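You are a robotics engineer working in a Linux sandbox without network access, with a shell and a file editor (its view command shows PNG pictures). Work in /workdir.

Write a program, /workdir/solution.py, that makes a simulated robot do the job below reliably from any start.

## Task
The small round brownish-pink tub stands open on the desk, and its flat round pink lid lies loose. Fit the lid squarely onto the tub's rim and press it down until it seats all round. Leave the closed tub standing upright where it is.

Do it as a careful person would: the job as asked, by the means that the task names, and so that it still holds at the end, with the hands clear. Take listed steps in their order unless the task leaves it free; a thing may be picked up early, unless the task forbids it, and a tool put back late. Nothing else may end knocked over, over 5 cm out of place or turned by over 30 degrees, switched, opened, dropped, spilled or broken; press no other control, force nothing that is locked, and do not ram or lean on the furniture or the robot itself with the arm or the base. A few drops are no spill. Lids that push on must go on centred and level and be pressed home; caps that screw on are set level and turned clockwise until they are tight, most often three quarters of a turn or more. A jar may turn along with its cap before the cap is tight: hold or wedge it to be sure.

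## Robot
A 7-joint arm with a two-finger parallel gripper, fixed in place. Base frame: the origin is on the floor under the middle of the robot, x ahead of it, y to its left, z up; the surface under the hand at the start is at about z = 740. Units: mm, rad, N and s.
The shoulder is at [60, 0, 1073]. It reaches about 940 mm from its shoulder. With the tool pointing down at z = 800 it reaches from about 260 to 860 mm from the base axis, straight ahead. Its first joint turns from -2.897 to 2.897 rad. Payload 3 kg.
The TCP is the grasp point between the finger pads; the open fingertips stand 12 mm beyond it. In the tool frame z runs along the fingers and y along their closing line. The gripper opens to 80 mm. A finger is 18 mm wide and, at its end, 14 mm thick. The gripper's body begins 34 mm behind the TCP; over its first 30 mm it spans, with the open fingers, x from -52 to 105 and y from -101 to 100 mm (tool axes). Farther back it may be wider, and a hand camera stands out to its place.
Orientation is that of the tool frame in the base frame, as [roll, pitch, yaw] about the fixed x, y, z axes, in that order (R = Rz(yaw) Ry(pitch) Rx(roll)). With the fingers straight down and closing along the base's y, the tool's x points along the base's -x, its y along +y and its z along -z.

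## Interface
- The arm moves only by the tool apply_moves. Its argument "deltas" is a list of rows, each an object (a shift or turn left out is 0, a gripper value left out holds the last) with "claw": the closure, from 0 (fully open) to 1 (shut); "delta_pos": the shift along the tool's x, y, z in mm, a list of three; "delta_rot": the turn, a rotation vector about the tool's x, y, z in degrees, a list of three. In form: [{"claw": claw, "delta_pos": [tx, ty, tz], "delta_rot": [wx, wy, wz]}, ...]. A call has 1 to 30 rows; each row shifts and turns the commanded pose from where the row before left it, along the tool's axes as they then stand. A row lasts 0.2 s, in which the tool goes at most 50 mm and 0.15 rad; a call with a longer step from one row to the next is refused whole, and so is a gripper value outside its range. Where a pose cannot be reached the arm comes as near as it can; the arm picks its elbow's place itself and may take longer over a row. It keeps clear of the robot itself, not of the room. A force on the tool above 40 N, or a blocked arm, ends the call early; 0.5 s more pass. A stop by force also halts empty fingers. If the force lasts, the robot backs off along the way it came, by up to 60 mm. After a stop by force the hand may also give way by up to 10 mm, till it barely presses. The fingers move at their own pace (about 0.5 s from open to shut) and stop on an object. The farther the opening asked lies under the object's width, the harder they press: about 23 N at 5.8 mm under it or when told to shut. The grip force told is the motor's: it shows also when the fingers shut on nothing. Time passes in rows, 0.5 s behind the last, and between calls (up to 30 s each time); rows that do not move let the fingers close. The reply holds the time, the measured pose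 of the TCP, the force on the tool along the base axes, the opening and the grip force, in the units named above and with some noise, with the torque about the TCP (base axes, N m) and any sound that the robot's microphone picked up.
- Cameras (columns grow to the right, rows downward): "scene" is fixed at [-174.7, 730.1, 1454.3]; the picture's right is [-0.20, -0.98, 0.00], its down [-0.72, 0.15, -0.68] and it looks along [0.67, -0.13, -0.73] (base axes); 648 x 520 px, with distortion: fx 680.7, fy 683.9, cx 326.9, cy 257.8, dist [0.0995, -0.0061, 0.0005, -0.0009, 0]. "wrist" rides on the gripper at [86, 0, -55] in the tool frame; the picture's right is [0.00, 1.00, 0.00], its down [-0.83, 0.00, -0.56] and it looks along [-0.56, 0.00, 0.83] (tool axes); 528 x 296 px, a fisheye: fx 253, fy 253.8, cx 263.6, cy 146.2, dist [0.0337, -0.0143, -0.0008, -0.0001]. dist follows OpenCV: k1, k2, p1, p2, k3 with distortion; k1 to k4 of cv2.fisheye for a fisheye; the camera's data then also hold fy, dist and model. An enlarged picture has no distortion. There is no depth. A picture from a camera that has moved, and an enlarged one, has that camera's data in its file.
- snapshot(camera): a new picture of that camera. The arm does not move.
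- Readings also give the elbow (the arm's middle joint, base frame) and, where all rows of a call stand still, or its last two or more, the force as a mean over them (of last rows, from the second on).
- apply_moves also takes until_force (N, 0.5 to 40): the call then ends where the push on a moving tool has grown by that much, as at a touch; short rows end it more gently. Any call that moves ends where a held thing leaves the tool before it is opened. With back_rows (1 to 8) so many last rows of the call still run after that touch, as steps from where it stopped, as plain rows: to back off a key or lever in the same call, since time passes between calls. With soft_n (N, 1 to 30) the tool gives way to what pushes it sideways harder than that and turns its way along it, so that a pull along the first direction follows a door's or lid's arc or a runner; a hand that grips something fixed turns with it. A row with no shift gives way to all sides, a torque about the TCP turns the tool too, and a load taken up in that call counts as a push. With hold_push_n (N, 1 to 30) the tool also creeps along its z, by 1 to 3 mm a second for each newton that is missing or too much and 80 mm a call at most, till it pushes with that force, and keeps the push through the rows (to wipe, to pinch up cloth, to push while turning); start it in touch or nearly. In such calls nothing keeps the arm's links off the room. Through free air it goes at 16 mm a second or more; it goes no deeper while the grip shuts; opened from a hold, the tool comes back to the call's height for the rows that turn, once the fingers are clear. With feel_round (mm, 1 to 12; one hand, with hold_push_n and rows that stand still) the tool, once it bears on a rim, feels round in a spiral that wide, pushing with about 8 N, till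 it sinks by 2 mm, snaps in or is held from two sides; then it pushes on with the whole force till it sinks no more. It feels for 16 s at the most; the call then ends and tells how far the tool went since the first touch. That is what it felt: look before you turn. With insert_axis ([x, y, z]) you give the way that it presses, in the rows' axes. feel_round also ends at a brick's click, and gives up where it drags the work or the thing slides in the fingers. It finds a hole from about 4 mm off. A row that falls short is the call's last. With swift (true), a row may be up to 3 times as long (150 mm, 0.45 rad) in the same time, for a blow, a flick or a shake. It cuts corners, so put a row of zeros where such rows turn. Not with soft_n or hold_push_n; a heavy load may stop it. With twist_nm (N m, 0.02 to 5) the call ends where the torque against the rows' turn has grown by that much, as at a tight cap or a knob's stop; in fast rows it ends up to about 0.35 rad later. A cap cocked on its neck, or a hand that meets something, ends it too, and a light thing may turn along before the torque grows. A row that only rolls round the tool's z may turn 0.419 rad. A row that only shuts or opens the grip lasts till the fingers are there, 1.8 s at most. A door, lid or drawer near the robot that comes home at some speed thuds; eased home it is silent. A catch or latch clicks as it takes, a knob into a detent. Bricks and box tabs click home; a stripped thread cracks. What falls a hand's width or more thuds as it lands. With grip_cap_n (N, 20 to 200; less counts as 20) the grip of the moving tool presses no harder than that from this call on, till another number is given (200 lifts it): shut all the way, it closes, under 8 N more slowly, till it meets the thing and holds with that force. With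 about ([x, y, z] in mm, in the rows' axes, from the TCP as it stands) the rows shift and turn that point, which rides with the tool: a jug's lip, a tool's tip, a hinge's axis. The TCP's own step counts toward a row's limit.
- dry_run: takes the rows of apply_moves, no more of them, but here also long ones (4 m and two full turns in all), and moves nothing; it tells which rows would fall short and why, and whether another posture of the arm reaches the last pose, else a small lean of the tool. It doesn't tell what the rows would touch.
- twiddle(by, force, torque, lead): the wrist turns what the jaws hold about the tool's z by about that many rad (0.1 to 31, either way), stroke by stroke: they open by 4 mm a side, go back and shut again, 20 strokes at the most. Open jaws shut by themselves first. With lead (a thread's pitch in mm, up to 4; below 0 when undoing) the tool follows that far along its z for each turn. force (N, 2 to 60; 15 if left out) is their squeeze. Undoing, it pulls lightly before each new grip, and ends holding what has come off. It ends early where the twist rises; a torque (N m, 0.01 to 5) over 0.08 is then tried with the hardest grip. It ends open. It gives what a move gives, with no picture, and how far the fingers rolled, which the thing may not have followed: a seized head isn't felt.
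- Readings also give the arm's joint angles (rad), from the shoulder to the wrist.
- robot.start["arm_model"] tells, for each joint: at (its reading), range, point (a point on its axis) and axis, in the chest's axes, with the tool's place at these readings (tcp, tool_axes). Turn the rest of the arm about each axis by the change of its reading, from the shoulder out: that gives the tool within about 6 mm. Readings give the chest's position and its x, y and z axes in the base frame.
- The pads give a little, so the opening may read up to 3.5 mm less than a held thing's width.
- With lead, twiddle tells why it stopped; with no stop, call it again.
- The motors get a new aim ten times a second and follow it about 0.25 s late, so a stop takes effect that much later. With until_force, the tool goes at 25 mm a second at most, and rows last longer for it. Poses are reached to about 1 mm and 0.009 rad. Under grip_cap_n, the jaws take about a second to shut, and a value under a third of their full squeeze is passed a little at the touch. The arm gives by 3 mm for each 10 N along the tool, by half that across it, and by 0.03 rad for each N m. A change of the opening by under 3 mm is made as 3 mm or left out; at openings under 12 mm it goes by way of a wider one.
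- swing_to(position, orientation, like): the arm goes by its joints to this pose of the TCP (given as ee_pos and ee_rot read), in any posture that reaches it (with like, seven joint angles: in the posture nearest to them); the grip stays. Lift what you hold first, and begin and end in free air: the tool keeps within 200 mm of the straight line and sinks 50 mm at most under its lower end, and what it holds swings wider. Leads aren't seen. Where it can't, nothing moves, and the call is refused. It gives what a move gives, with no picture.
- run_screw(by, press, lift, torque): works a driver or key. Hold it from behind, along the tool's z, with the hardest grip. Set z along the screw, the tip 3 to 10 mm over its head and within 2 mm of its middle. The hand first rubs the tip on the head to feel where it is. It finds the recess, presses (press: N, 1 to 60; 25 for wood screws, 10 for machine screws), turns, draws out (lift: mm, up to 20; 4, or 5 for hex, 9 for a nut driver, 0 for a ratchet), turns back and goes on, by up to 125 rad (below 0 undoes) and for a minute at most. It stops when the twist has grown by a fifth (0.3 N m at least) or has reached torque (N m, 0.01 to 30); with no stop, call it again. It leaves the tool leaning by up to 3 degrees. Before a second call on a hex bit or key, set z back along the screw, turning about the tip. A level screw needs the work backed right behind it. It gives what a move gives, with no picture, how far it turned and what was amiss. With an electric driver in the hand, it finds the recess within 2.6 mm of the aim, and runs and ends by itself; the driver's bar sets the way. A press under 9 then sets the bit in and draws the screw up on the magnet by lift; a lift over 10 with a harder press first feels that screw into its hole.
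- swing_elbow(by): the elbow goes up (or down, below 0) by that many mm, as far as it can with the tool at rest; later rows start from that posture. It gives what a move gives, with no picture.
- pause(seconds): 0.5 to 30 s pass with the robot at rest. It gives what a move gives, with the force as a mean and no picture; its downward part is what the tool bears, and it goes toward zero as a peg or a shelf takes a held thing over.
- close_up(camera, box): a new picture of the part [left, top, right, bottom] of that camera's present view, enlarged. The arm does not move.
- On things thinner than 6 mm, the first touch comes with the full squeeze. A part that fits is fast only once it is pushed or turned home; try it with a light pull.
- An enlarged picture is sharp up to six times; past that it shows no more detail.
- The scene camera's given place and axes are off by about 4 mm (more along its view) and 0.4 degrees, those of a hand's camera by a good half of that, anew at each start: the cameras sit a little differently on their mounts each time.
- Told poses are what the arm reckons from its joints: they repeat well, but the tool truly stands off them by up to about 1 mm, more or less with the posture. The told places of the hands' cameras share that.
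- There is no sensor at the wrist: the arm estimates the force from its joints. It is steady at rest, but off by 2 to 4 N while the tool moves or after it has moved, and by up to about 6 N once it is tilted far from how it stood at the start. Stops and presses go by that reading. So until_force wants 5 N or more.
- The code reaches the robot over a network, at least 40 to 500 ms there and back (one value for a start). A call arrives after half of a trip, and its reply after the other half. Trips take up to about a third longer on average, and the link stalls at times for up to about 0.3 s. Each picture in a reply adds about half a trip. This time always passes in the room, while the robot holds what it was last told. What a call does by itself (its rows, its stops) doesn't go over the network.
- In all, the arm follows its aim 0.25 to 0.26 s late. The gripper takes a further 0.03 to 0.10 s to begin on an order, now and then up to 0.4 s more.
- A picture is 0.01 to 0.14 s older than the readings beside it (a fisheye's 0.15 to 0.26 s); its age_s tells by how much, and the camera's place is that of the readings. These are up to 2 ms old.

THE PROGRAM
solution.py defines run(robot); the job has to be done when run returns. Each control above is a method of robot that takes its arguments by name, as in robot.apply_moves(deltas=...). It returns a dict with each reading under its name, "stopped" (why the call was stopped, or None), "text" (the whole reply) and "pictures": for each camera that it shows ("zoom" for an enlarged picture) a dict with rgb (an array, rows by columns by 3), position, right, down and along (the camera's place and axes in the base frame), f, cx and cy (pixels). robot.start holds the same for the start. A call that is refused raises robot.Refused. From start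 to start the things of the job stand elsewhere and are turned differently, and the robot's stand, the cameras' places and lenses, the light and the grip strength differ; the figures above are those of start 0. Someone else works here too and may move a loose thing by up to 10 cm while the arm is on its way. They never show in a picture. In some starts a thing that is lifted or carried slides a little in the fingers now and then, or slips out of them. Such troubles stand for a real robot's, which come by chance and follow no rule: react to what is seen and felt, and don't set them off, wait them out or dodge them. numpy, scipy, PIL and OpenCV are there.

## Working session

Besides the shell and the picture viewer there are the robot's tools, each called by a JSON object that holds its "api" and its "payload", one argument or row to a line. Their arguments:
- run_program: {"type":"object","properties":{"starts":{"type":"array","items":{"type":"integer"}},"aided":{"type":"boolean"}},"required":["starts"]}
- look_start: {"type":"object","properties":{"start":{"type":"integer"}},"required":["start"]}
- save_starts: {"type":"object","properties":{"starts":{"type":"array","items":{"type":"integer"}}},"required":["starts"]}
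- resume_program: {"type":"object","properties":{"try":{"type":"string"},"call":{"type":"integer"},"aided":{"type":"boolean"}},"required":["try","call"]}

Start 0 reads:
clock: 0.0
ee_pos: [255.1, 427.9, 954.7]
ee_rot: [3.142, 0.0, 3.141]
wrist_force: [0.0, 0.0, 0.0]
torque: [0.0, 0.0, 0.0]
grip_width: 80.1
finger_force: 0.2
joint angles: [1.105, -0.056, 0.038, 2.468, 0.003, 0.728, 1.14]
elbow: [86.0, 59.1, 1393.1]
chest position: [0.2, 0.1, 1073.2]
chest axes: [[1.0, 0.0, 0.0], [0.0, 1.0, 0.0], [0.0, 0.0, 1.0]]
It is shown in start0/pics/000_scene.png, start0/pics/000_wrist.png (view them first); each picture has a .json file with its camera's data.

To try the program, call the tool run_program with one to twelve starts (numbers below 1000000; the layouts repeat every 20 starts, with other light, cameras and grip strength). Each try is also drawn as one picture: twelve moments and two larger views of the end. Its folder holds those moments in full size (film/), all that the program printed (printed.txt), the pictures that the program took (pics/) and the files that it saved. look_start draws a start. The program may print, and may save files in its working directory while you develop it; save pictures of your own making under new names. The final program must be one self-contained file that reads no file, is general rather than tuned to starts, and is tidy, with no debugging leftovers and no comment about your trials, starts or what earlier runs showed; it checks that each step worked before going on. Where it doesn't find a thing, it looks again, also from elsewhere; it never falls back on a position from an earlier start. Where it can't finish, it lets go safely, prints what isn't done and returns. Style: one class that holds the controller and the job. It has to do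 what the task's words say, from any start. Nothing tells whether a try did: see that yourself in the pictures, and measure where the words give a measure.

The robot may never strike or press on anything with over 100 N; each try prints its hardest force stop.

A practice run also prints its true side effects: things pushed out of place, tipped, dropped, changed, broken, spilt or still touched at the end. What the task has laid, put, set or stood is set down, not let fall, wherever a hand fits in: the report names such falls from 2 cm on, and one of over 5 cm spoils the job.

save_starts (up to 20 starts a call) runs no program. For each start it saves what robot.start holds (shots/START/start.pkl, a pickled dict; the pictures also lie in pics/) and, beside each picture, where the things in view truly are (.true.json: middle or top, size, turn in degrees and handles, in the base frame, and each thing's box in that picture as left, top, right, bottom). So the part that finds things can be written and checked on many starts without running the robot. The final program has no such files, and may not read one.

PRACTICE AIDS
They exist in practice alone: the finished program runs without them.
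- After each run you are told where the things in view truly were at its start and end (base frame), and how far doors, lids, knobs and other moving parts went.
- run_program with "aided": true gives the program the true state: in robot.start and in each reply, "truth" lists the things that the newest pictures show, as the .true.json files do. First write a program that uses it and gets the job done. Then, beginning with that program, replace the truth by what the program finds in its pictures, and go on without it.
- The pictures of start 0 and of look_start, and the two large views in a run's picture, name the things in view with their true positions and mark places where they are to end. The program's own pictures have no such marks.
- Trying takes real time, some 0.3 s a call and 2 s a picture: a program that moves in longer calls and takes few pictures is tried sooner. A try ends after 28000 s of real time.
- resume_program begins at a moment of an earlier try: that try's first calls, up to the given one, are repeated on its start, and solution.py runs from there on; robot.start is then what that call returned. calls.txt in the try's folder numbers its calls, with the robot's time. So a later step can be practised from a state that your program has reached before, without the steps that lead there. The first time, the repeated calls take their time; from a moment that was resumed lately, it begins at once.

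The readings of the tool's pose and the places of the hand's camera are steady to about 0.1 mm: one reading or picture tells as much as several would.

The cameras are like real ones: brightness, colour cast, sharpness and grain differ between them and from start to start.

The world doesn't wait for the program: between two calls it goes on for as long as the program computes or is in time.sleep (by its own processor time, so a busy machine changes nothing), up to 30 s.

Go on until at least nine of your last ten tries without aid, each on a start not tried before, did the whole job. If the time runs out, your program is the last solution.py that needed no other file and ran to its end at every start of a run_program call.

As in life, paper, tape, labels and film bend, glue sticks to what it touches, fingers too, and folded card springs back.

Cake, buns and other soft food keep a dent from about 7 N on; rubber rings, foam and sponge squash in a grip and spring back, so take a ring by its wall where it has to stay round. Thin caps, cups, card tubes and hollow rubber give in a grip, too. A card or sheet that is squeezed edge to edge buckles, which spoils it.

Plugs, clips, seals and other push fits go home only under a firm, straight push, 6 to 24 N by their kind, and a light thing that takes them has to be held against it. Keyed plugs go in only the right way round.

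```bash
cd /workdir; ls -laR . | head -50; cat start0/pics/*.json; nproc; python3 -c "import cv2, scipy, numpy; print(cv2.__version__, scipy.__version__, numpy.__version__)"
```

```text
.:
total 16
drwxr-xr-x  4 agent agent 4096 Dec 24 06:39 .
drwxr-xr-x 22 root  root  4096 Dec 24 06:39 ..
drwxr-xr-x  2 agent agent 4096 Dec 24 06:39 pics
drwxr-xr-x  3 agent agent 4096 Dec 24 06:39 start0

./pics:
total 8
drwxr-xr-x 2 agent agent 4096 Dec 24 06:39 .
drwxr-xr-x 4 agent agent 4096 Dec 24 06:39 ..

./start0:
total 12
drwxr-xr-x 3 agent agent 4096 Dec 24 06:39 .
drwxr-xr-x 4 agent agent 4096 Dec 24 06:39 ..
drwxr-xr-x 2 agent agent 4096 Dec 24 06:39 pics

./start0/pics:
total 652
drwxr-xr-x 2 agent agent   4096 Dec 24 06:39 .
drwxr-xr-x 3 agent agent   4096 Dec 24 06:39 ..
-rw-r--r-- 1 agent agent    277 Jan  1  1970 000_scene.json
-rw-r--r-- 1 agent agent 450035 Jan  1  1970 000_scene.png
-rw-r--r-- 1 agent agent    268 Jan  1  1970 000_wrist.json
-rw-r--r-- 1 agent agent 197296 Jan  1  1970 000_wrist.png
{"position": [-174.7, 730.1, 1454.3], "right": [-0.1984, -0.9801, 0.0], "down": [-0.7189, 0.1455, -0.6797], "along": [0.6662, -0.1348, -0.7335], "f": 680.7, "cx": 326.9, "cy": 257.8, "fy": 683.9, "dist": [0.0995, -0.0061, 0.0005, -0.0009, 0], "model": "radial", "age_s": 0.044}{"position": [170.3, 427.4, 1010.9], "right": [0.0, 1.0, -0.0013], "down": [0.8263, 0.0007, 0.5633], "along": [0.5633, -0.001, -0.8263], "f": 253.0, "cx": 263.6, "cy": 146.2, "fy": 253.8, "dist": [0.0337, -0.0143, -0.0008, -0.0001], "model": "fisheye", "age_s": 0.187}2
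4.12.0 1.16.1 2.3.5
```

View /workdir/start0/pics/000_scene.png

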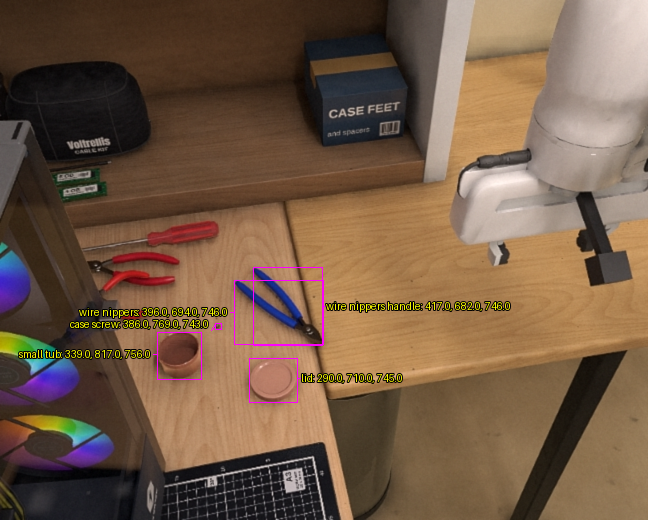

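View /workdir/start0/pics/000_wrist.png

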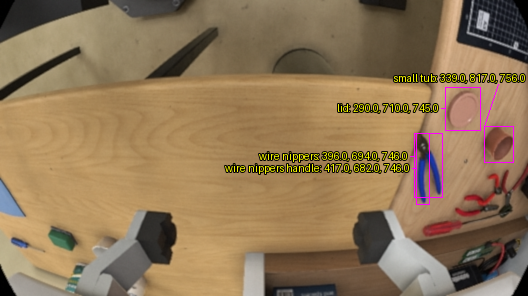

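{"api": "save_starts", "payload": {
  "starts": [0,1,2,3,4,5,6,7,8,9,10,11,12,13,14,15,16,17,18,19]
}}

```text
shots/0: start.pkl, pics/000_scene.true.json, pics/000_wrist.true.json
shots/1: start.pkl, pics/000_scene.true.json, pics/000_wrist.true.json
shots/2: start.pkl, pics/000_scene.true.json, pics/000_wrist.true.json
shots/3: start.pkl, pics/000_scene.true.json, pics/000_wrist.true.json
shots/4: start.pkl, pics/000_scene.true.json, pics/000_wrist.true.json
shots/5: start.pkl, pics/000_scene.true.json, pics/000_wrist.true.json
shots/6: start.pkl, pics/000_scene.true.json, pics/000_wrist.true.json
shots/7: start.pkl, pics/000_scene.true.json, pics/000_wrist.true.json
shots/8: start.pkl, pics/000_scene.true.json, pics/000_wrist.true.json
shots/9: start.pkl, pics/000_scene.true.json, pics/000_wrist.true.json
shots/10: start.pkl, pics/000_scene.true.json, pics/000_wrist.true.json
shots/11: start.pkl, pics/000_scene.true.json, pics/000_wrist.true.json
shots/12: start.pkl, pics/000_scene.true.json, pics/000_wrist.true.json
shots/13: start.pkl, pics/000_scene.true.json, pics/000_wrist.true.json
shots/14: start.pkl, pics/000_scene.true.json, pics/000_wrist.true.json
shots/15: start.pkl, pics/000_scene.true.json, pics/000_wrist.true.json
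shots/16: start.pkl, pics/000_scene.true.json, pics/000_wrist.true.json
shots/17: start.pkl, pics/000_scene.true.json, pics/000_wrist.true.json
shots/18: start.pkl, pics/000_scene.true.json, pics/000_wrist.true.json
shots/19: start.pkl, pics/000_scene.true.json, pics/000_wrist.true.json
```

```bash
cd /workdir; ls -R shots/0; cat shots/0/pics/*.true.json; python3 -c "
import pickle, numpy as np
d=pickle.load(open('shots/0/start.pkl','rb'))
def show(d,ind=0):
    for k,v in d.items():
        if isinstance(v,dict):
            print(' '*ind,k,':'); show(v,ind+2)
        elif isinstance(v,np.ndarray) and v.size>20: print(' '*ind,k,v.shape,v.dtype)
        else: print(' '*ind,k,repr(v))
show(d)
"
```

```text
shots/0:
pics
start.pkl

shots/0/pics:
000_scene.json
000_scene.png
000_scene.true.json
000_wrist.json
000_wrist.png
000_wrist.true.json
{"time_s": 0.0, "things": [{"name": "small tub", "centre": [339.0, 817.0, 756.0], "size": [50.0, 50.0, 31.0], "yaw": 81.0, "tilt": 0, "foot_top_z": [740.0, 771.0], "box": [157, 332, 201, 379]}, {"name": "lid", "centre": [290.0, 710.0, 745.0], "size": [58.0, 58.0, 10.0], "yaw": 0.0, "tilt": 0, "foot_top_z": [740.0, 749.0], "box": [249, 358, 297, 402]}, {"name": "wire nippers handle", "centre": [417.0, 682.0, 746.0], "moves": "turns", "axis": [0.0, 0.0, -1.0], "pivot": [353.0, 656.0, 746.0], "now": -0.0, "shut_open": [0.0, 32.0], "box": [253, 267, 322, 345]}, {"name": "wire nippers", "centre": [396.0, 694.0, 746.0], "size": [132.0, 107.0, 16.0], "yaw": 0.0, "tilt": 0, "foot_top_z": [738.0, 754.0], "box": [234, 280, 323, 344]}, {"name": "case screw", "centre": [386.0, 769.0, 743.0], "size": [7.0, 7.0, 7.0], "yaw": 0.0, "tilt": 0, "foot_top_z": [740.0, 747.0], "box": [215, 323, 221, 329]}]}{"time_s": 0.0, "things": [{"name": "small tub",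 "centre": [339.0, 817.0, 756.0], "size": [50.0, 50.0, 31.0], "yaw": 81.0, "tilt": 0, "foot_top_z": [740.0, 771.0], "box": [484, 126, 513, 162]}, {"name": "lid", "centre": [290.0, 710.0, 745.0], "size": [58.0, 58.0, 10.0], "yaw": 0.0, "tilt": 0, "foot_top_z": [740.0, 749.0], "box": [445, 87, 480, 130]}, {"name": "wire nippers handle", "centre": [417.0, 682.0, 746.0], "moves": "turns", "axis": [0.0, 0.0, -1.0], "pivot": [353.0, 656.0, 746.0], "now": -0.0, "shut_open": [0.0, 32.0], "box": [416, 133, 429, 204]}, {"name": "wire nippers", "centre": [396.0, 694.0, 746.0], "size": [132.0, 107.0, 16.0], "yaw": 0.0, "tilt": 0, "foot_top_z": [738.0, 754.0], "box": [414, 133, 442, 197]}, {"name": "case screw", "centre": [386.0, 769.0, 743.0], "size": [7.0, 7.0, 7.0], "yaw": 0.0, "tilt": 0, "foot_top_z": [740.0, 747.0]}]} stopped None
 text 'clock: 0.0\nee_pos: [255.1, 427.9, 954.7]\nee_rot: [3.142, 0.0, 3.141]\nwrist_force: [0.0, 0.0, 0.0]\ntorque: [0.0, 0.0, 0.0]\ngrip_width: 80.1\nfinger_force: 0.2\njoint angles: [1.105, -0.056, 0.038, 2.468, 0.003, 0.728, 1.14]\nelbow: [86.0, 59.1, 1393.1]\nchest position: [0.2, 0.1, 1073.2]\nchest axes: [[1.0, 0.0, 0.0], [0.0, 1.0, 0.0], [0.0, 0.0, 1.0]]'
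 clock 0.0
 ee_pos [255.1, 427.9, 954.7]
 ee_rot [3.142, 0.0, 3.141]
 wrist_force [0.0, 0.0, 0.0]
 torque [0.0, 0.0, 0.0]
 grip_width 80.1
 finger_force 0.2
 joint angles [1.105, -0.056, 0.038, 2.468, 0.003, 0.728, 1.14]
 elbow [86.0, 59.1, 1393.1]
 chest position [0.2, 0.1, 1073.2]
 chest axes [[1.0, 0.0, 0.0], [0.0, 1.0, 0.0], [0.0, 0.0, 1.0]]
 pictures :
   scene :
     position array([-174.7,  730.1, 1454.3])
     right array([-0.1984, -0.9801,  0.    ])
     down array([-0.7189,  0.1455, -0.6797])
     along array([ 0.6662, -0.1348, -0.7335])
     f 680.7
     cx 326.9
     cy 257.8
     fy 683.9
     dist array([ 0.0995, -0.0061,  0.0005, -0.0009,  0.    ])
     model 'radial'
     age_s 0.044
     rgb (520, 648, 3) uint8
   wrist :
     position array([ 170.3,  427.4, 1010.9])
     right array([ 0.    ,  1.    , -0.0013])
     down array([8.263e-01, 7.000e-04, 5.633e-01])
     along array([ 0.5633, -0.001 , -0.8263])
     f 253.0
     cx 263.6
     cy 146.2
     fy 253.8
     dist array([ 0.0337, -0.0143, -0.0008, -0.0001])
     model 'fisheye'
     age_s 0.187
     rgb (296, 528, 3) uint8
 arm_model :
   at [1.10497, -0.05603, 0.03787, 2.46859, 0.00314, 0.72833, 1.1404]
   range [[-2.86234, 2.86234], [-1.72788, 1.72788], [-2.86234, 2.86234], [0.10472, 3.03687], [-2.86234, 2.86234], [-0.57596, 3.12414], [-3.64774, 2.07694]]
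   point [[60.0, 0.0, 0.0], [60.0, 0.0, 0.0], [52.1, -15.8, 315.5], [86.2, 59.1, 320.1], [218.4, 347.6, 88.7], [218.4, 347.6, 88.7], [255.1, 427.7, -18.3]]
   axis [[0.0, 0.0, 1.0], [-0.8935, 0.4491, 0.0], [-0.0252, -0.05, 0.9984], [-0.9098, 0.415, -0.0021], [0.2779, 0.6054, -0.7459], [-0.9088, 0.4172, 0.0], [0.0003, 0.0005, -1.0]]
   slides [False, False, False, False, False, False, False]
   tcp [255.1, 427.7, -118.3]
   tool_axes [[-1.0, -0.0001, -0.0003], [-0.0001, 1.0, 0.0005], [0.0003, 0.0005, -1.0]]
```

```bash
cd /workdir; python3 -c "
import pickle, json, numpy as np
from PIL import Image
for s in range(20):
    d=pickle.load(open(f'shots/{s}/start.pkl','rb'))
    t=json.load(open(f'shots/{s}/pics/000_scene.true.json'))['things']
    w=json.load(open(f'shots/{s}/pics/000_wrist.true.json'))['things']
    print(s,d['ee_pos'],d['ee_rot'],d['joint angles'],d['pictures']['scene']['position'],d['pictures']['scene']['along'], d['chest position'])
    for x in t:
        if 'size' in x: print('    ',x['name'],x['centre'],x['size'],x['yaw'],x['tilt'],x['foot_top_z'],x.get('box'), [y.get('box') for y in w if y['name']==x['name']])
for k in range(4):
    im=Image.new('RGB',(648*3,520*2))
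    for i in range(6):
        s=k*6+i
        if s<20: im.paste(Image.open(f'shots/{s}/pics/000_scene.png'),((i%3)*648,(i//3)*520))
    im.save(f'm_scene{k}.png')
im=Image.new('RGB',(528*4,296*5))
for s in range(20): im.paste(Image.open(f'shots/{s}/pics/000_wrist.png'),((s%4)*528,(s//4)*296))
im.save('m_wrist.png')
"
```

```text
0 [255.1, 427.9, 954.7] [3.142, 0.0, 3.141] [1.105, -0.056, 0.038, 2.468, 0.003, 0.728, 1.14] [-174.7  730.1 1454.3] [ 0.6662 -0.1348 -0.7335] [0.2, 0.1, 1073.2]
     small tub [339.0, 817.0, 756.0] [50.0, 50.0, 31.0] 81.0 0 [740.0, 771.0] [157, 332, 201, 379] [[484, 126, 513, 162]]
     lid [290.0, 710.0, 745.0] [58.0, 58.0, 10.0] 0.0 0 [740.0, 749.0] [249, 358, 297, 402] [[445, 87, 480, 130]]
     wire nippers [396.0, 694.0, 746.0] [132.0, 107.0, 16.0] 0.0 0 [738.0, 754.0] [234, 280, 323, 344] [[414, 133, 442, 197]]
     case screw [386.0, 769.0, 743.0] [7.0, 7.0, 7.0] 0.0 0 [740.0, 747.0] [215, 323, 221, 329] [None]
1 [246.5, 486.2, 1048.8] [-3.141, 0.0, 3.141] [1.18, -0.056, 0.024, 2.196, 0.002, 1.002, 1.203] [-147.5  682.7 1454.1] [ 0.6392 -0.1951 -0.7439] [0.0, 0.0, 1073.0]
     small tub [356.0, 724.0, 756.0] [50.0, 50.0, 31.0] -77.0 0 [740.0, 771.0] [153, 332, 198, 379] [[386, 112, 418, 145]]
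     lid [290.0, 610.0, 745.0] [58.0, 58.0, 10.0] 0.0 0 [740.0, 749.0] [259, 360, 306, 403] [[326, 66, 364, 104]]
     wire nippers [396.0, 594.0, 746.0] [132.0, 107.0, 16.0] 0.0 0 [738.0, 754.0] [230, 283, 328, 340] [[299, 108, 346, 170]]
     case screw [386.0, 669.0, 743.0] [7.0, 7.0, 7.0] 0.0 0 [740.0, 747.0] [216, 329, 221, 335] [None]
     wireless mouse [21.0, 675.0, 761.0] [60.0, 112.0, 38.0] -1.0 0 [742.0, 780.0] None [[352, -118, 447, -49]]
2 [-110.6, 388.9, 981.2] [-3.141, 0.0, 3.141] [1.841, -0.241, 0.143, 2.588, 0.049, 0.792, 1.948] [ 634.2  136.5 1306.3] [-0.6432  0.572  -0.509 ] [0.1, 0.0, 1073.0]
     small tub [320.0, 773.0, 756.0] [50.0, 50.0, 31.0] -108.0 0 [740.0, 771.0] [511, 340, 554, 382] [[414, 242, 430, 257]]
     wireless mouse [21.0, 675.0, 761.0] [60.0, 112.0, 38.0] -1.0 0 [742.0, 780.0] [293, 276, 358, 319] [[406, 138, 461, 177]]
     work mat [-25.0, 714.0, 741.0] [450.0, 300.0, 2.0] 0.0 0 [740.0, 742.0] [174, 209, 453, 395] [[338, -52, 553, 227]]
3 [533.6, 19.4, 973.2] [-3.141, -0.002, 3.14] [0.031, -0.079, 0.009, 2.438, 0.002, 0.784, 0.04] [1094.4  176.4 1443.9] [-0.6453  0.0542 -0.762 ] [0.0, -0.2, 1073.0]
     small tub [758.0, 352.0, 756.0] [50.0, 50.0, 31.0] -5.0 0 [740.0, 771.0] [439, 395, 489, 450] [[424, 185, 453, 216]]
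     wire nippers [700.0, 140.0, 746.0] [132.0, 107.0, 16.0] -45.0 0 [738.0, 754.0] [255, 330, 275, 456] [[326, 130, 360, 210]]
     lid [636.0, 227.0, 745.0] [58.0, 58.0, 10.0] -45.0 0 [740.0, 749.0] [313, 321, 360, 364] [[385, 125, 419, 161]]
     case screw [746.0, 201.0, 743.0] [7.0, 7.0, 7.0] -45.0 0 [740.0, 747.0] [319, 426, 325, 432] [None]
     spares box [820.0, -240.0, 830.0] [130.0, 160.0, 90.0] -135.0 0 [785.0, 875.0] None [[58, 193, 173, 300]]
     long screwdriver [956.0, 179.0, 753.0] [24.0, 21.0, 300.0] 140.0 89 [735.0, 771.0] None [[284, 231, 373, 287]]
4 [435.7, 213.2, 954.9] [3.142, 0.0, 3.141] [0.494, -0.162, 0.021, 2.59, 0.005, 0.714, 0.511] [ 378.4 -316.8 1370.9] [ 0.2411  0.7952 -0.5564] [-0.1, 0.1, 1073.1]
     small tub [781.0, 352.0, 756.0] [50.0, 50.0, 31.0] -139.0 0 [740.0, 771.0] [445, 302, 482, 340] [[322, 242, 351, 269]]
     lid [601.0, 191.0, 745.0] [58.0, 58.0, 10.0] -45.0 0 [740.0, 749.0] [360, 419, 409, 462] [[229, 169, 269, 202]]
     wireless mouse [456.0, 427.0, 761.0] [60.0, 112.0, 38.0] -46.0 0 [742.0, 780.0] [195, 316, 230, 364] [[400, 58, 461, 135]]
     wire nippers [665.0, 105.0, 746.0] [132.0, 107.0, 16.0] -45.0 0 [738.0, 754.0] [392, 472, 531, 507] [[188, 175, 206, 241]]
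     work mat [451.0, 487.0, 741.0] [450.0, 300.0, 2.0] -45.0 0 [740.0, 742.0] [23, 229, 365, 443] [[270, -133, 555, 202]]
     case screw [711.0, 166.0, 743.0] [7.0, 7.0, 7.0] -45.0 0 [740.0, 747.0] [476, 433, 481, 441] [None]
     computer tower [606.0, 550.0, 969.0] [365.0, 213.0, 456.0] -53.0 1 [740.0, 1199.0] [142, -6, 473, 348] [[330, 65, 553, 360]]
5 [-116.0, 473.1, 963.0] [-3.142, 0.0, 3.142] [1.929, 0.023, -0.002, 2.346, 0.0, 0.773, 1.927] [ 548.7   87.4 1340. ] [-0.5342  0.6461 -0.5451] [-0.1, -0.4, 1073.0]
     small tub [310.0, 734.0, 756.0] [50.0, 50.0, 31.0] 124.0 0 [740.0, 771.0] [492, 350, 535, 394] [[365, 266, 383, 279]]
     wireless mouse [21.0, 675.0, 761.0] [60.0, 112.0, 38.0] -1.0 0 [742.0, 780.0] [275, 284, 341, 334] [[361, 150, 428, 192]]
     work mat [-25.0, 714.0, 741.0] [450.0, 300.0, 2.0] 0.0 0 [740.0, 742.0] [130, 207, 443, 415] [[303, -52, 540, 240]]
     brass screw [-200.0, 784.0, 745.0] [7.0, 7.0, 7.0] 0.0 0 [742.0, 749.0] None [[490, 29, 497, 37]]
6 [325.1, 412.5, 997.7] [3.14, 0.0, 3.138] [0.972, -0.077, 0.026, 2.363, 0.003, 0.852, 1.002] [1069.6  188.3 1402.1] [-0.6664  0.2238 -0.7112] [0.1, -0.0, 1072.9]
     small tub [762.0, 419.0, 756.0] [50.0, 50.0, 31.0] 109.0 0 [740.0, 771.0] [414, 401, 461, 455] [[255, 252, 278, 273]]
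     wireless mouse [527.0, 568.0, 761.0] [60.0, 112.0, 38.0] -46.0 0 [742.0, 780.0] [419, 235, 492, 284] [[329, 159, 380, 206]]
     work mat [522.0, 629.0, 741.0] [450.0, 300.0, 2.0] -45.0 0 [740.0, 742.0] [336, 145, 521, 378] [[239, 7, 488, 245]]
     lid [672.0, 332.0, 745.0] [58.0, 58.0, 10.0] -45.0 0 [740.0, 749.0] [314, 368, 360, 412] [[211, 225, 239, 245]]
7 [167.4, 484.7, 1055.2] [-3.142, 0.0, -3.141] [1.335, -0.134, 0.017, 2.267, 0.002, 1.009, 1.351] [-245.4  641.7 1381.2] [ 0.7251 -0.1558 -0.6708] [-0.1, 0.0, 1072.9]
     small tub [275.0, 688.0, 756.0] [50.0, 50.0, 31.0] 163.0 0 [740.0, 771.0] [171, 353, 217, 402] [[366, 106, 398, 140]]
     lid [290.0, 610.0, 745.0] [58.0, 58.0, 10.0] 0.0 0 [740.0, 749.0] [238, 343, 286, 384] [[320, 110, 352, 141]]
     wireless mouse [21.0, 675.0, 761.0] [60.0, 112.0, 38.0] -1.0 0 [742.0, 780.0] None [[354, -64, 435, -3]]
     wire nippers [396.0, 594.0, 746.0] [132.0, 107.0, 16.0] 0.0 0 [738.0, 754.0] [223, 272, 312, 330] [[295, 147, 338, 197]]
     case screw [386.0, 669.0, 743.0] [7.0, 7.0, 7.0] 0.0 0 [740.0, 747.0] [203, 312, 209, 318] [None]
     work mat [-25.0, 714.0, 741.0] [450.0, 300.0, 2.0] 0.0 0 [740.0, 742.0] [142, 420, 339, 522] [[292, -146, 529, 100]]
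     computer tower [40.0, 867.0, 969.0] [365.0, 213.0, 456.0] -8.0 1 [740.0, 1199.0] [-6, 30, 151, 526] [[354, -137, 549, 270]]
8 [239.4, 405.8, 1005.9] [-3.141, 0.0, 3.142] [1.14, -0.225, 0.016, 2.503, 0.005, 0.864, 1.152] [ 654.1  795.2 1479.4] [-0.494  -0.2678 -0.8272] [0.1, -0.2, 1072.9]
     small tub [347.0, 747.0, 756.0] [50.0, 50.0, 31.0] -135.0 0 [740.0, 771.0] [393, 383, 440, 435] [[445, 126, 474, 159]]
     lid [340.0, 660.0, 745.0] [58.0, 58.0, 10.0] 0.0 0 [740.0, 749.0] [324, 351, 372, 399] [[403, 116, 435, 150]]
     wire nippers [446.0, 644.0, 746.0] [132.0, 107.0, 16.0] 0.0 0 [738.0, 754.0] [272, 375, 305, 517] [[375, 153, 407, 207]]
     wireless mouse [71.0, 725.0, 761.0] [60.0, 112.0, 38.0] -1.0 0 [742.0, 780.0] [442, 202, 526, 259] [[442, -66, 523, 16]]
9 [383.6, 400.7, 1038.5] [-3.141, 0.0, 3.142] [0.876, -0.059, 0.016, 2.229, 0.002, 0.974, 0.89] [-192.6  622.3 1417.3] [ 0.7247 -0.1166 -0.6791] [0.1, 0.0, 1073.1]
     small tub [336.0, 722.0, 756.0] [50.0, 50.0, 31.0] 63.0 0 [740.0, 771.0] [147, 354, 193, 403] [[447, 26, 487, 69]]
     wire nippers [396.0, 594.0, 746.0] [132.0, 107.0, 16.0] 0.0 0 [738.0, 754.0] [235, 303, 323, 369] [[365, 23, 409, 107]]
     lid [290.0, 610.0, 745.0] [58.0, 58.0, 10.0] 0.0 0 [740.0, 749.0] [246, 382, 294, 426] [[389, -21, 435, 28]]
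     case screw [386.0, 669.0, 743.0] [7.0, 7.0, 7.0] 0.0 0 [740.0, 747.0] [213, 345, 219, 352] [None]
     spares box [750.0, 410.0, 830.0] [130.0, 160.0, 90.0] -90.0 0 [785.0, 875.0] [314, 70, 416, 175] [[229, 218, 311, 296]]
10 [399.4, 314.2, 1044.0] [-3.14, 0.0, -3.141] [0.744, -0.222, 0.003, 2.391, 0.0, 0.974, 0.747] [-279.8  567.6 1385.8] [ 0.7821 -0.0455 -0.6214] [-0.0, 0.0, 1072.9]
     small tub [267.0, 711.0, 756.0] [50.0, 50.0, 31.0] 46.0 0 [740.0, 771.0] [153, 370, 199, 420] [[477, -22, 522, 30]]
     spares box [700.0, 410.0, 830.0] [130.0, 160.0, 90.0] -90.0 0 [785.0, 875.0] [342, 101, 438, 201] [[276, 189, 364, 281]]
     wire nippers [346.0, 594.0, 746.0] [132.0, 107.0, 16.0] 0.0 0 [738.0, 754.0] [242, 317, 321, 387] [[417, -15, 457, 73]]
     lid [240.0, 610.0, 745.0] [58.0, 58.0, 10.0] 0.0 0 [740.0, 749.0] [239, 394, 288, 438] [[433, -55, 482, 0]]
11 [-73.5, 473.6, 1039.1] [-3.142, 0.0, 3.141] [0.663, -0.311, 1.133, 2.293, 0.332, 1.009, 1.595] [ 437.9  976.3 1502.3] [-0.2576 -0.568  -0.7817] [0.2, 0.0, 1073.0]
     small tub [465.0, 599.0, 756.0] [50.0, 50.0, 31.0] -169.0 0 [740.0, 771.0] [147, 405, 194, 455] [[301, 260, 321, 278]]
     wireless mouse [-29.0, 675.0, 761.0] [60.0, 112.0, 38.0] -1.0 0 [742.0, 780.0] None [[358, 69, 424, 114]]
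     work mat [-75.0, 714.0, 741.0] [450.0, 300.0, 2.0] 0.0 0 [740.0, 742.0] [394, 271, 521, 431] [[297, -107, 541, 179]]
     computer tower [-10.0, 867.0, 969.0] [365.0, 213.0, 456.0] -8.0 1 [740.0, 1199.0] [458, 130, 660, 526] [[370, -48, 536, 355]]
     lid [240.0, 610.0, 745.0] [58.0, 58.0, 10.0] 0.0 0 [740.0, 749.0] [325, 352, 369, 393] [[315, 200, 342, 223]]
12 [259.0, 350.6, 962.5] [3.142, 0.0, 3.142] [1.054, -0.265, 0.0, 2.674, 0.0, 0.733, 1.054] [-310.8  752.7 1325.7] [ 0.786  -0.2283 -0.5745] [-0.0, 0.0, 1072.7]
     small tub [285.0, 773.0, 756.0] [50.0, 50.0, 31.0] 61.0 0 [740.0, 771.0] [137, 357, 184, 407] [[503, 93, 533, 130]]
     lid [290.0, 660.0, 745.0] [58.0, 58.0, 10.0] 0.0 0 [740.0, 749.0] [234, 348, 281, 386] [[456, 85, 489, 125]]
     wire nippers [396.0, 644.0, 746.0] [132.0, 107.0, 16.0] 0.0 0 [738.0, 754.0] [213, 287, 305, 335] [[427, 128, 452, 191]]
     case screw [386.0, 719.0, 743.0] [7.0, 7.0, 7.0] 0.0 0 [740.0, 747.0] [196, 324, 201, 329] [None]
13 [400.6, 273.4, 977.6] [3.142, 0.0, -3.14] [0.668, -0.195, 0.007, 2.555, 0.002, 0.782, 0.674] [ 398.9 -306.7 1286.4] [ 0.3111  0.8376 -0.449 ] [0.1, -0.1, 1073.0]
     small tub [825.0, 355.0, 756.0] [50.0, 50.0, 31.0] -94.0 0 [740.0, 771.0] [431, 333, 470, 373] [[289, 254, 314, 277]]
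     wireless mouse [527.0, 498.0, 761.0] [60.0, 112.0, 38.0] -46.0 0 [742.0, 780.0] [177, 319, 242, 373] [[382, 125, 430, 177]]
     lid [672.0, 262.0, 745.0] [58.0, 58.0, 10.0] -45.0 0 [740.0, 749.0] [349, 412, 398, 450] [[241, 207, 274, 229]]
     work mat [522.0, 558.0, 741.0] [450.0, 300.0, 2.0] -45.0 0 [740.0, 742.0] [-1, 259, 350, 440] [[275, -58, 526, 229]]
     wire nippers [736.0, 176.0, 746.0] [132.0, 107.0, 16.0] -45.0 0 [738.0, 754.0] [386, 451, 523, 488] [[207, 211, 219, 257]]
     case screw [781.0, 236.0, 743.0] [7.0, 7.0, 7.0] -45.0 0 [740.0, 747.0] [464, 421, 470, 427] [None]
14 [438.8, 207.0, 1048.3] [3.141, 0.0, 3.142] [0.473, -0.323, 0.026, 2.48, 0.01, 0.984, 0.492] [-151.9  664.4 1507.3] [ 0.6405 -0.197  -0.7423] [-0.2, 0.1, 1073.1]
     small tub [288.0, 731.0, 756.0] [50.0, 50.0, 31.0] -8.0 0 [740.0, 771.0] [144, 408, 190, 458] [[520, -3, 540, 32]]
     cleaning dish [620.0, 40.0, 758.0] [80.0, 78.0, 36.0] 0.0 0 [740.0, 776.0] [527, 129, 577, 172] [[149, 140, 193, 184]]
     lid [780.0, 40.0, 883.0] [28.0, 28.0, 16.0] -90.0 0 [875.0, 891.0] None [[168, 261, 185, 276]]
15 [253.1, 338.2, 1031.8] [3.14, 0.0, 3.14] [1.033, -0.438, 0.017, 2.627, 0.01, 0.951, 1.045] [-263.9  649.3 1401.2] [ 0.7717 -0.1242 -0.6237] [-0.0, 0.1, 1073.0]
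     small tub [361.0, 779.0, 756.0] [50.0, 50.0, 31.0] 119.0 0 [740.0, 771.0] [125, 337, 168, 382] [[471, 119, 497, 148]]
     lid [290.0, 660.0, 745.0] [58.0, 58.0, 10.0] 0.0 0 [740.0, 749.0] [223, 377, 269, 417] [[436, 75, 466, 111]]
     wire nippers [396.0, 644.0, 746.0] [132.0, 107.0, 16.0] 0.0 0 [738.0, 754.0] [217, 307, 297, 367] [[413, 112, 437, 170]]
16 [519.4, 208.8, 969.1] [3.14, 0.002, -3.142] [0.321, 0.01, 0.106, 2.342, -0.002, 0.787, 0.428] [ 542.8 -155.7 1502.5] [ 0.1645  0.627  -0.7615] [0.1, -0.0, 1073.0]
     small tub [863.0, 364.0, 756.0] [50.0, 50.0, 31.0] -67.0 0 [740.0, 771.0] [436, 270, 475, 311] [[328, 234, 358, 262]]
     lid [707.0, 226.0, 745.0] [58.0, 58.0, 10.0] -45.0 0 [740.0, 749.0] [352, 386, 399, 432] [[257, 174, 294, 204]]
     wireless mouse [563.0, 462.0, 761.0] [60.0, 112.0, 38.0] -46.0 0 [742.0, 780.0] [232, 255, 260, 290] [[416, 73, 467, 141]]
     wire nippers [771.0, 140.0, 746.0] [132.0, 107.0, 16.0] -45.0 0 [738.0, 754.0] [379, 449, 513, 481] [[217, 179, 231, 240]]
     case screw [817.0, 201.0, 743.0] [7.0, 7.0, 7.0] -45.0 0 [740.0, 747.0] [464, 404, 470, 410] [None]
     work mat [557.0, 523.0, 741.0] [450.0, 300.0, 2.0] -45.0 0 [740.0, 742.0] [124, 217, 363, 405] [[289, -115, 555, 204]]
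     computer tower [712.0, 585.0, 969.0] [365.0, 213.0, 456.0] -53.0 1 [740.0, 1199.0] [156, -6, 488, 304] [[343, 80, 554, 360]]
17 [-1.5, 461.9, 1053.8] [3.14, 0.0, 3.14] [0.862, -0.325, 0.801, 2.36, 0.271, 1.028, 1.494] [ 610.7 -128.  1682.5] [-0.3676  0.6437 -0.6712] [-0.0, 0.0, 1073.0]
     small tub [399.0, 734.0, 756.0] [50.0, 50.0, 31.0] -114.0 0 [740.0, 771.0] [440, 303, 469, 333] [None]
     wireless mouse [71.0, 675.0, 761.0] [60.0, 112.0, 38.0] -1.0 0 [742.0, 780.0] [264, 260, 309, 300] [[360, 84, 420, 124]]
     work mat [25.0, 714.0, 741.0] [450.0, 300.0, 2.0] 0.0 0 [740.0, 742.0] [142, 191, 383, 355] [[303, -82, 528, 183]]
     magnetic dust filter [69.0, 871.0, 1199.0] [254.0, 150.0, 2.0] -8.0 1 [1197.0, 1200.0] [253, -5, 421, 53] [None]
     computer tower [90.0, 867.0, 969.0] [365.0, 213.0, 456.0] -8.0 1 [740.0, 1199.0] [228, -6, 473, 291] [[367, -12, 544, 358]]
18 [179.8, 487.6, 961.6] [-3.142, 0.0, 3.142] [1.306, 0.017, 0.024, 2.356, 0.0, 0.768, 1.33] [-271.6  741.6 1402.7] [ 0.6775 -0.1501 -0.7201] [0.0, 0.0, 1073.0]
     small tub [181.0, 789.0, 756.0] [50.0, 50.0, 31.0] -4.0 0 [740.0, 771.0] [168, 358, 216, 410] [[461, 71, 502, 117]]
     lid [240.0, 710.0, 745.0] [58.0, 58.0, 10.0] 0.0 0 [740.0, 749.0] [233, 317, 280, 358] [[405, 104, 443, 143]]
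     wire nippers [346.0, 694.0, 746.0] [132.0, 107.0, 16.0] 0.0 0 [738.0, 754.0] [217, 244, 306, 304] [[371, 149, 409, 211]]
     case screw [336.0, 769.0, 743.0] [7.0, 7.0, 7.0] 0.0 0 [740.0, 747.0] [197, 285, 203, 291] [None]
     wireless mouse [-29.0, 775.0, 761.0] [60.0, 112.0, 38.0] -1.0 0 [742.0, 780.0] None [[435, -111, 524, -17]]
19 [452.5, 329.6, 958.5] [3.141, 0.002, -3.142] [0.691, 0.051, 0.009, 2.323, -0.002, 0.766, 0.698] [ 376.2 1022.2 1418.2] [-0.1422 -0.6299 -0.7635] [0.2, 0.1, 1073.1]
     small tub [324.0, 716.0, 756.0] [50.0, 50.0, 31.0] -73.0 0 [740.0, 771.0] [292, 398, 337, 450] [[506, -9, 544, 46]]
     spares box [750.0, 410.0, 830.0] [130.0, 160.0, 90.0] -90.0 0 [785.0, 875.0] [-3, 203, 6, 273] [[268, 225, 375, 320]]
     wire nippers [396.0, 594.0, 746.0] [132.0, 107.0, 16.0] 0.0 0 [738.0, 754.0] [192, 303, 282, 392] [[440, -13, 481, 94]]
     lid [290.0, 610.0, 745.0] [58.0, 58.0, 10.0] 0.0 0 [740.0, 749.0] [301, 323, 347, 366] [[454, -63, 516, 11]]
     case screw [386.0, 669.0, 743.0] [7.0, 7.0, 7.0] 0.0 0 [740.0, 747.0] [252, 400, 258, 407] [[498, 48, 504, 54]]
     cleaning dish [620.0, -10.0, 758.0] [80.0, 78.0, 36.0] 0.0 0 [740.0, 776.0] [32, 54, 83, 96] [[44, 162, 88, 208]]
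```

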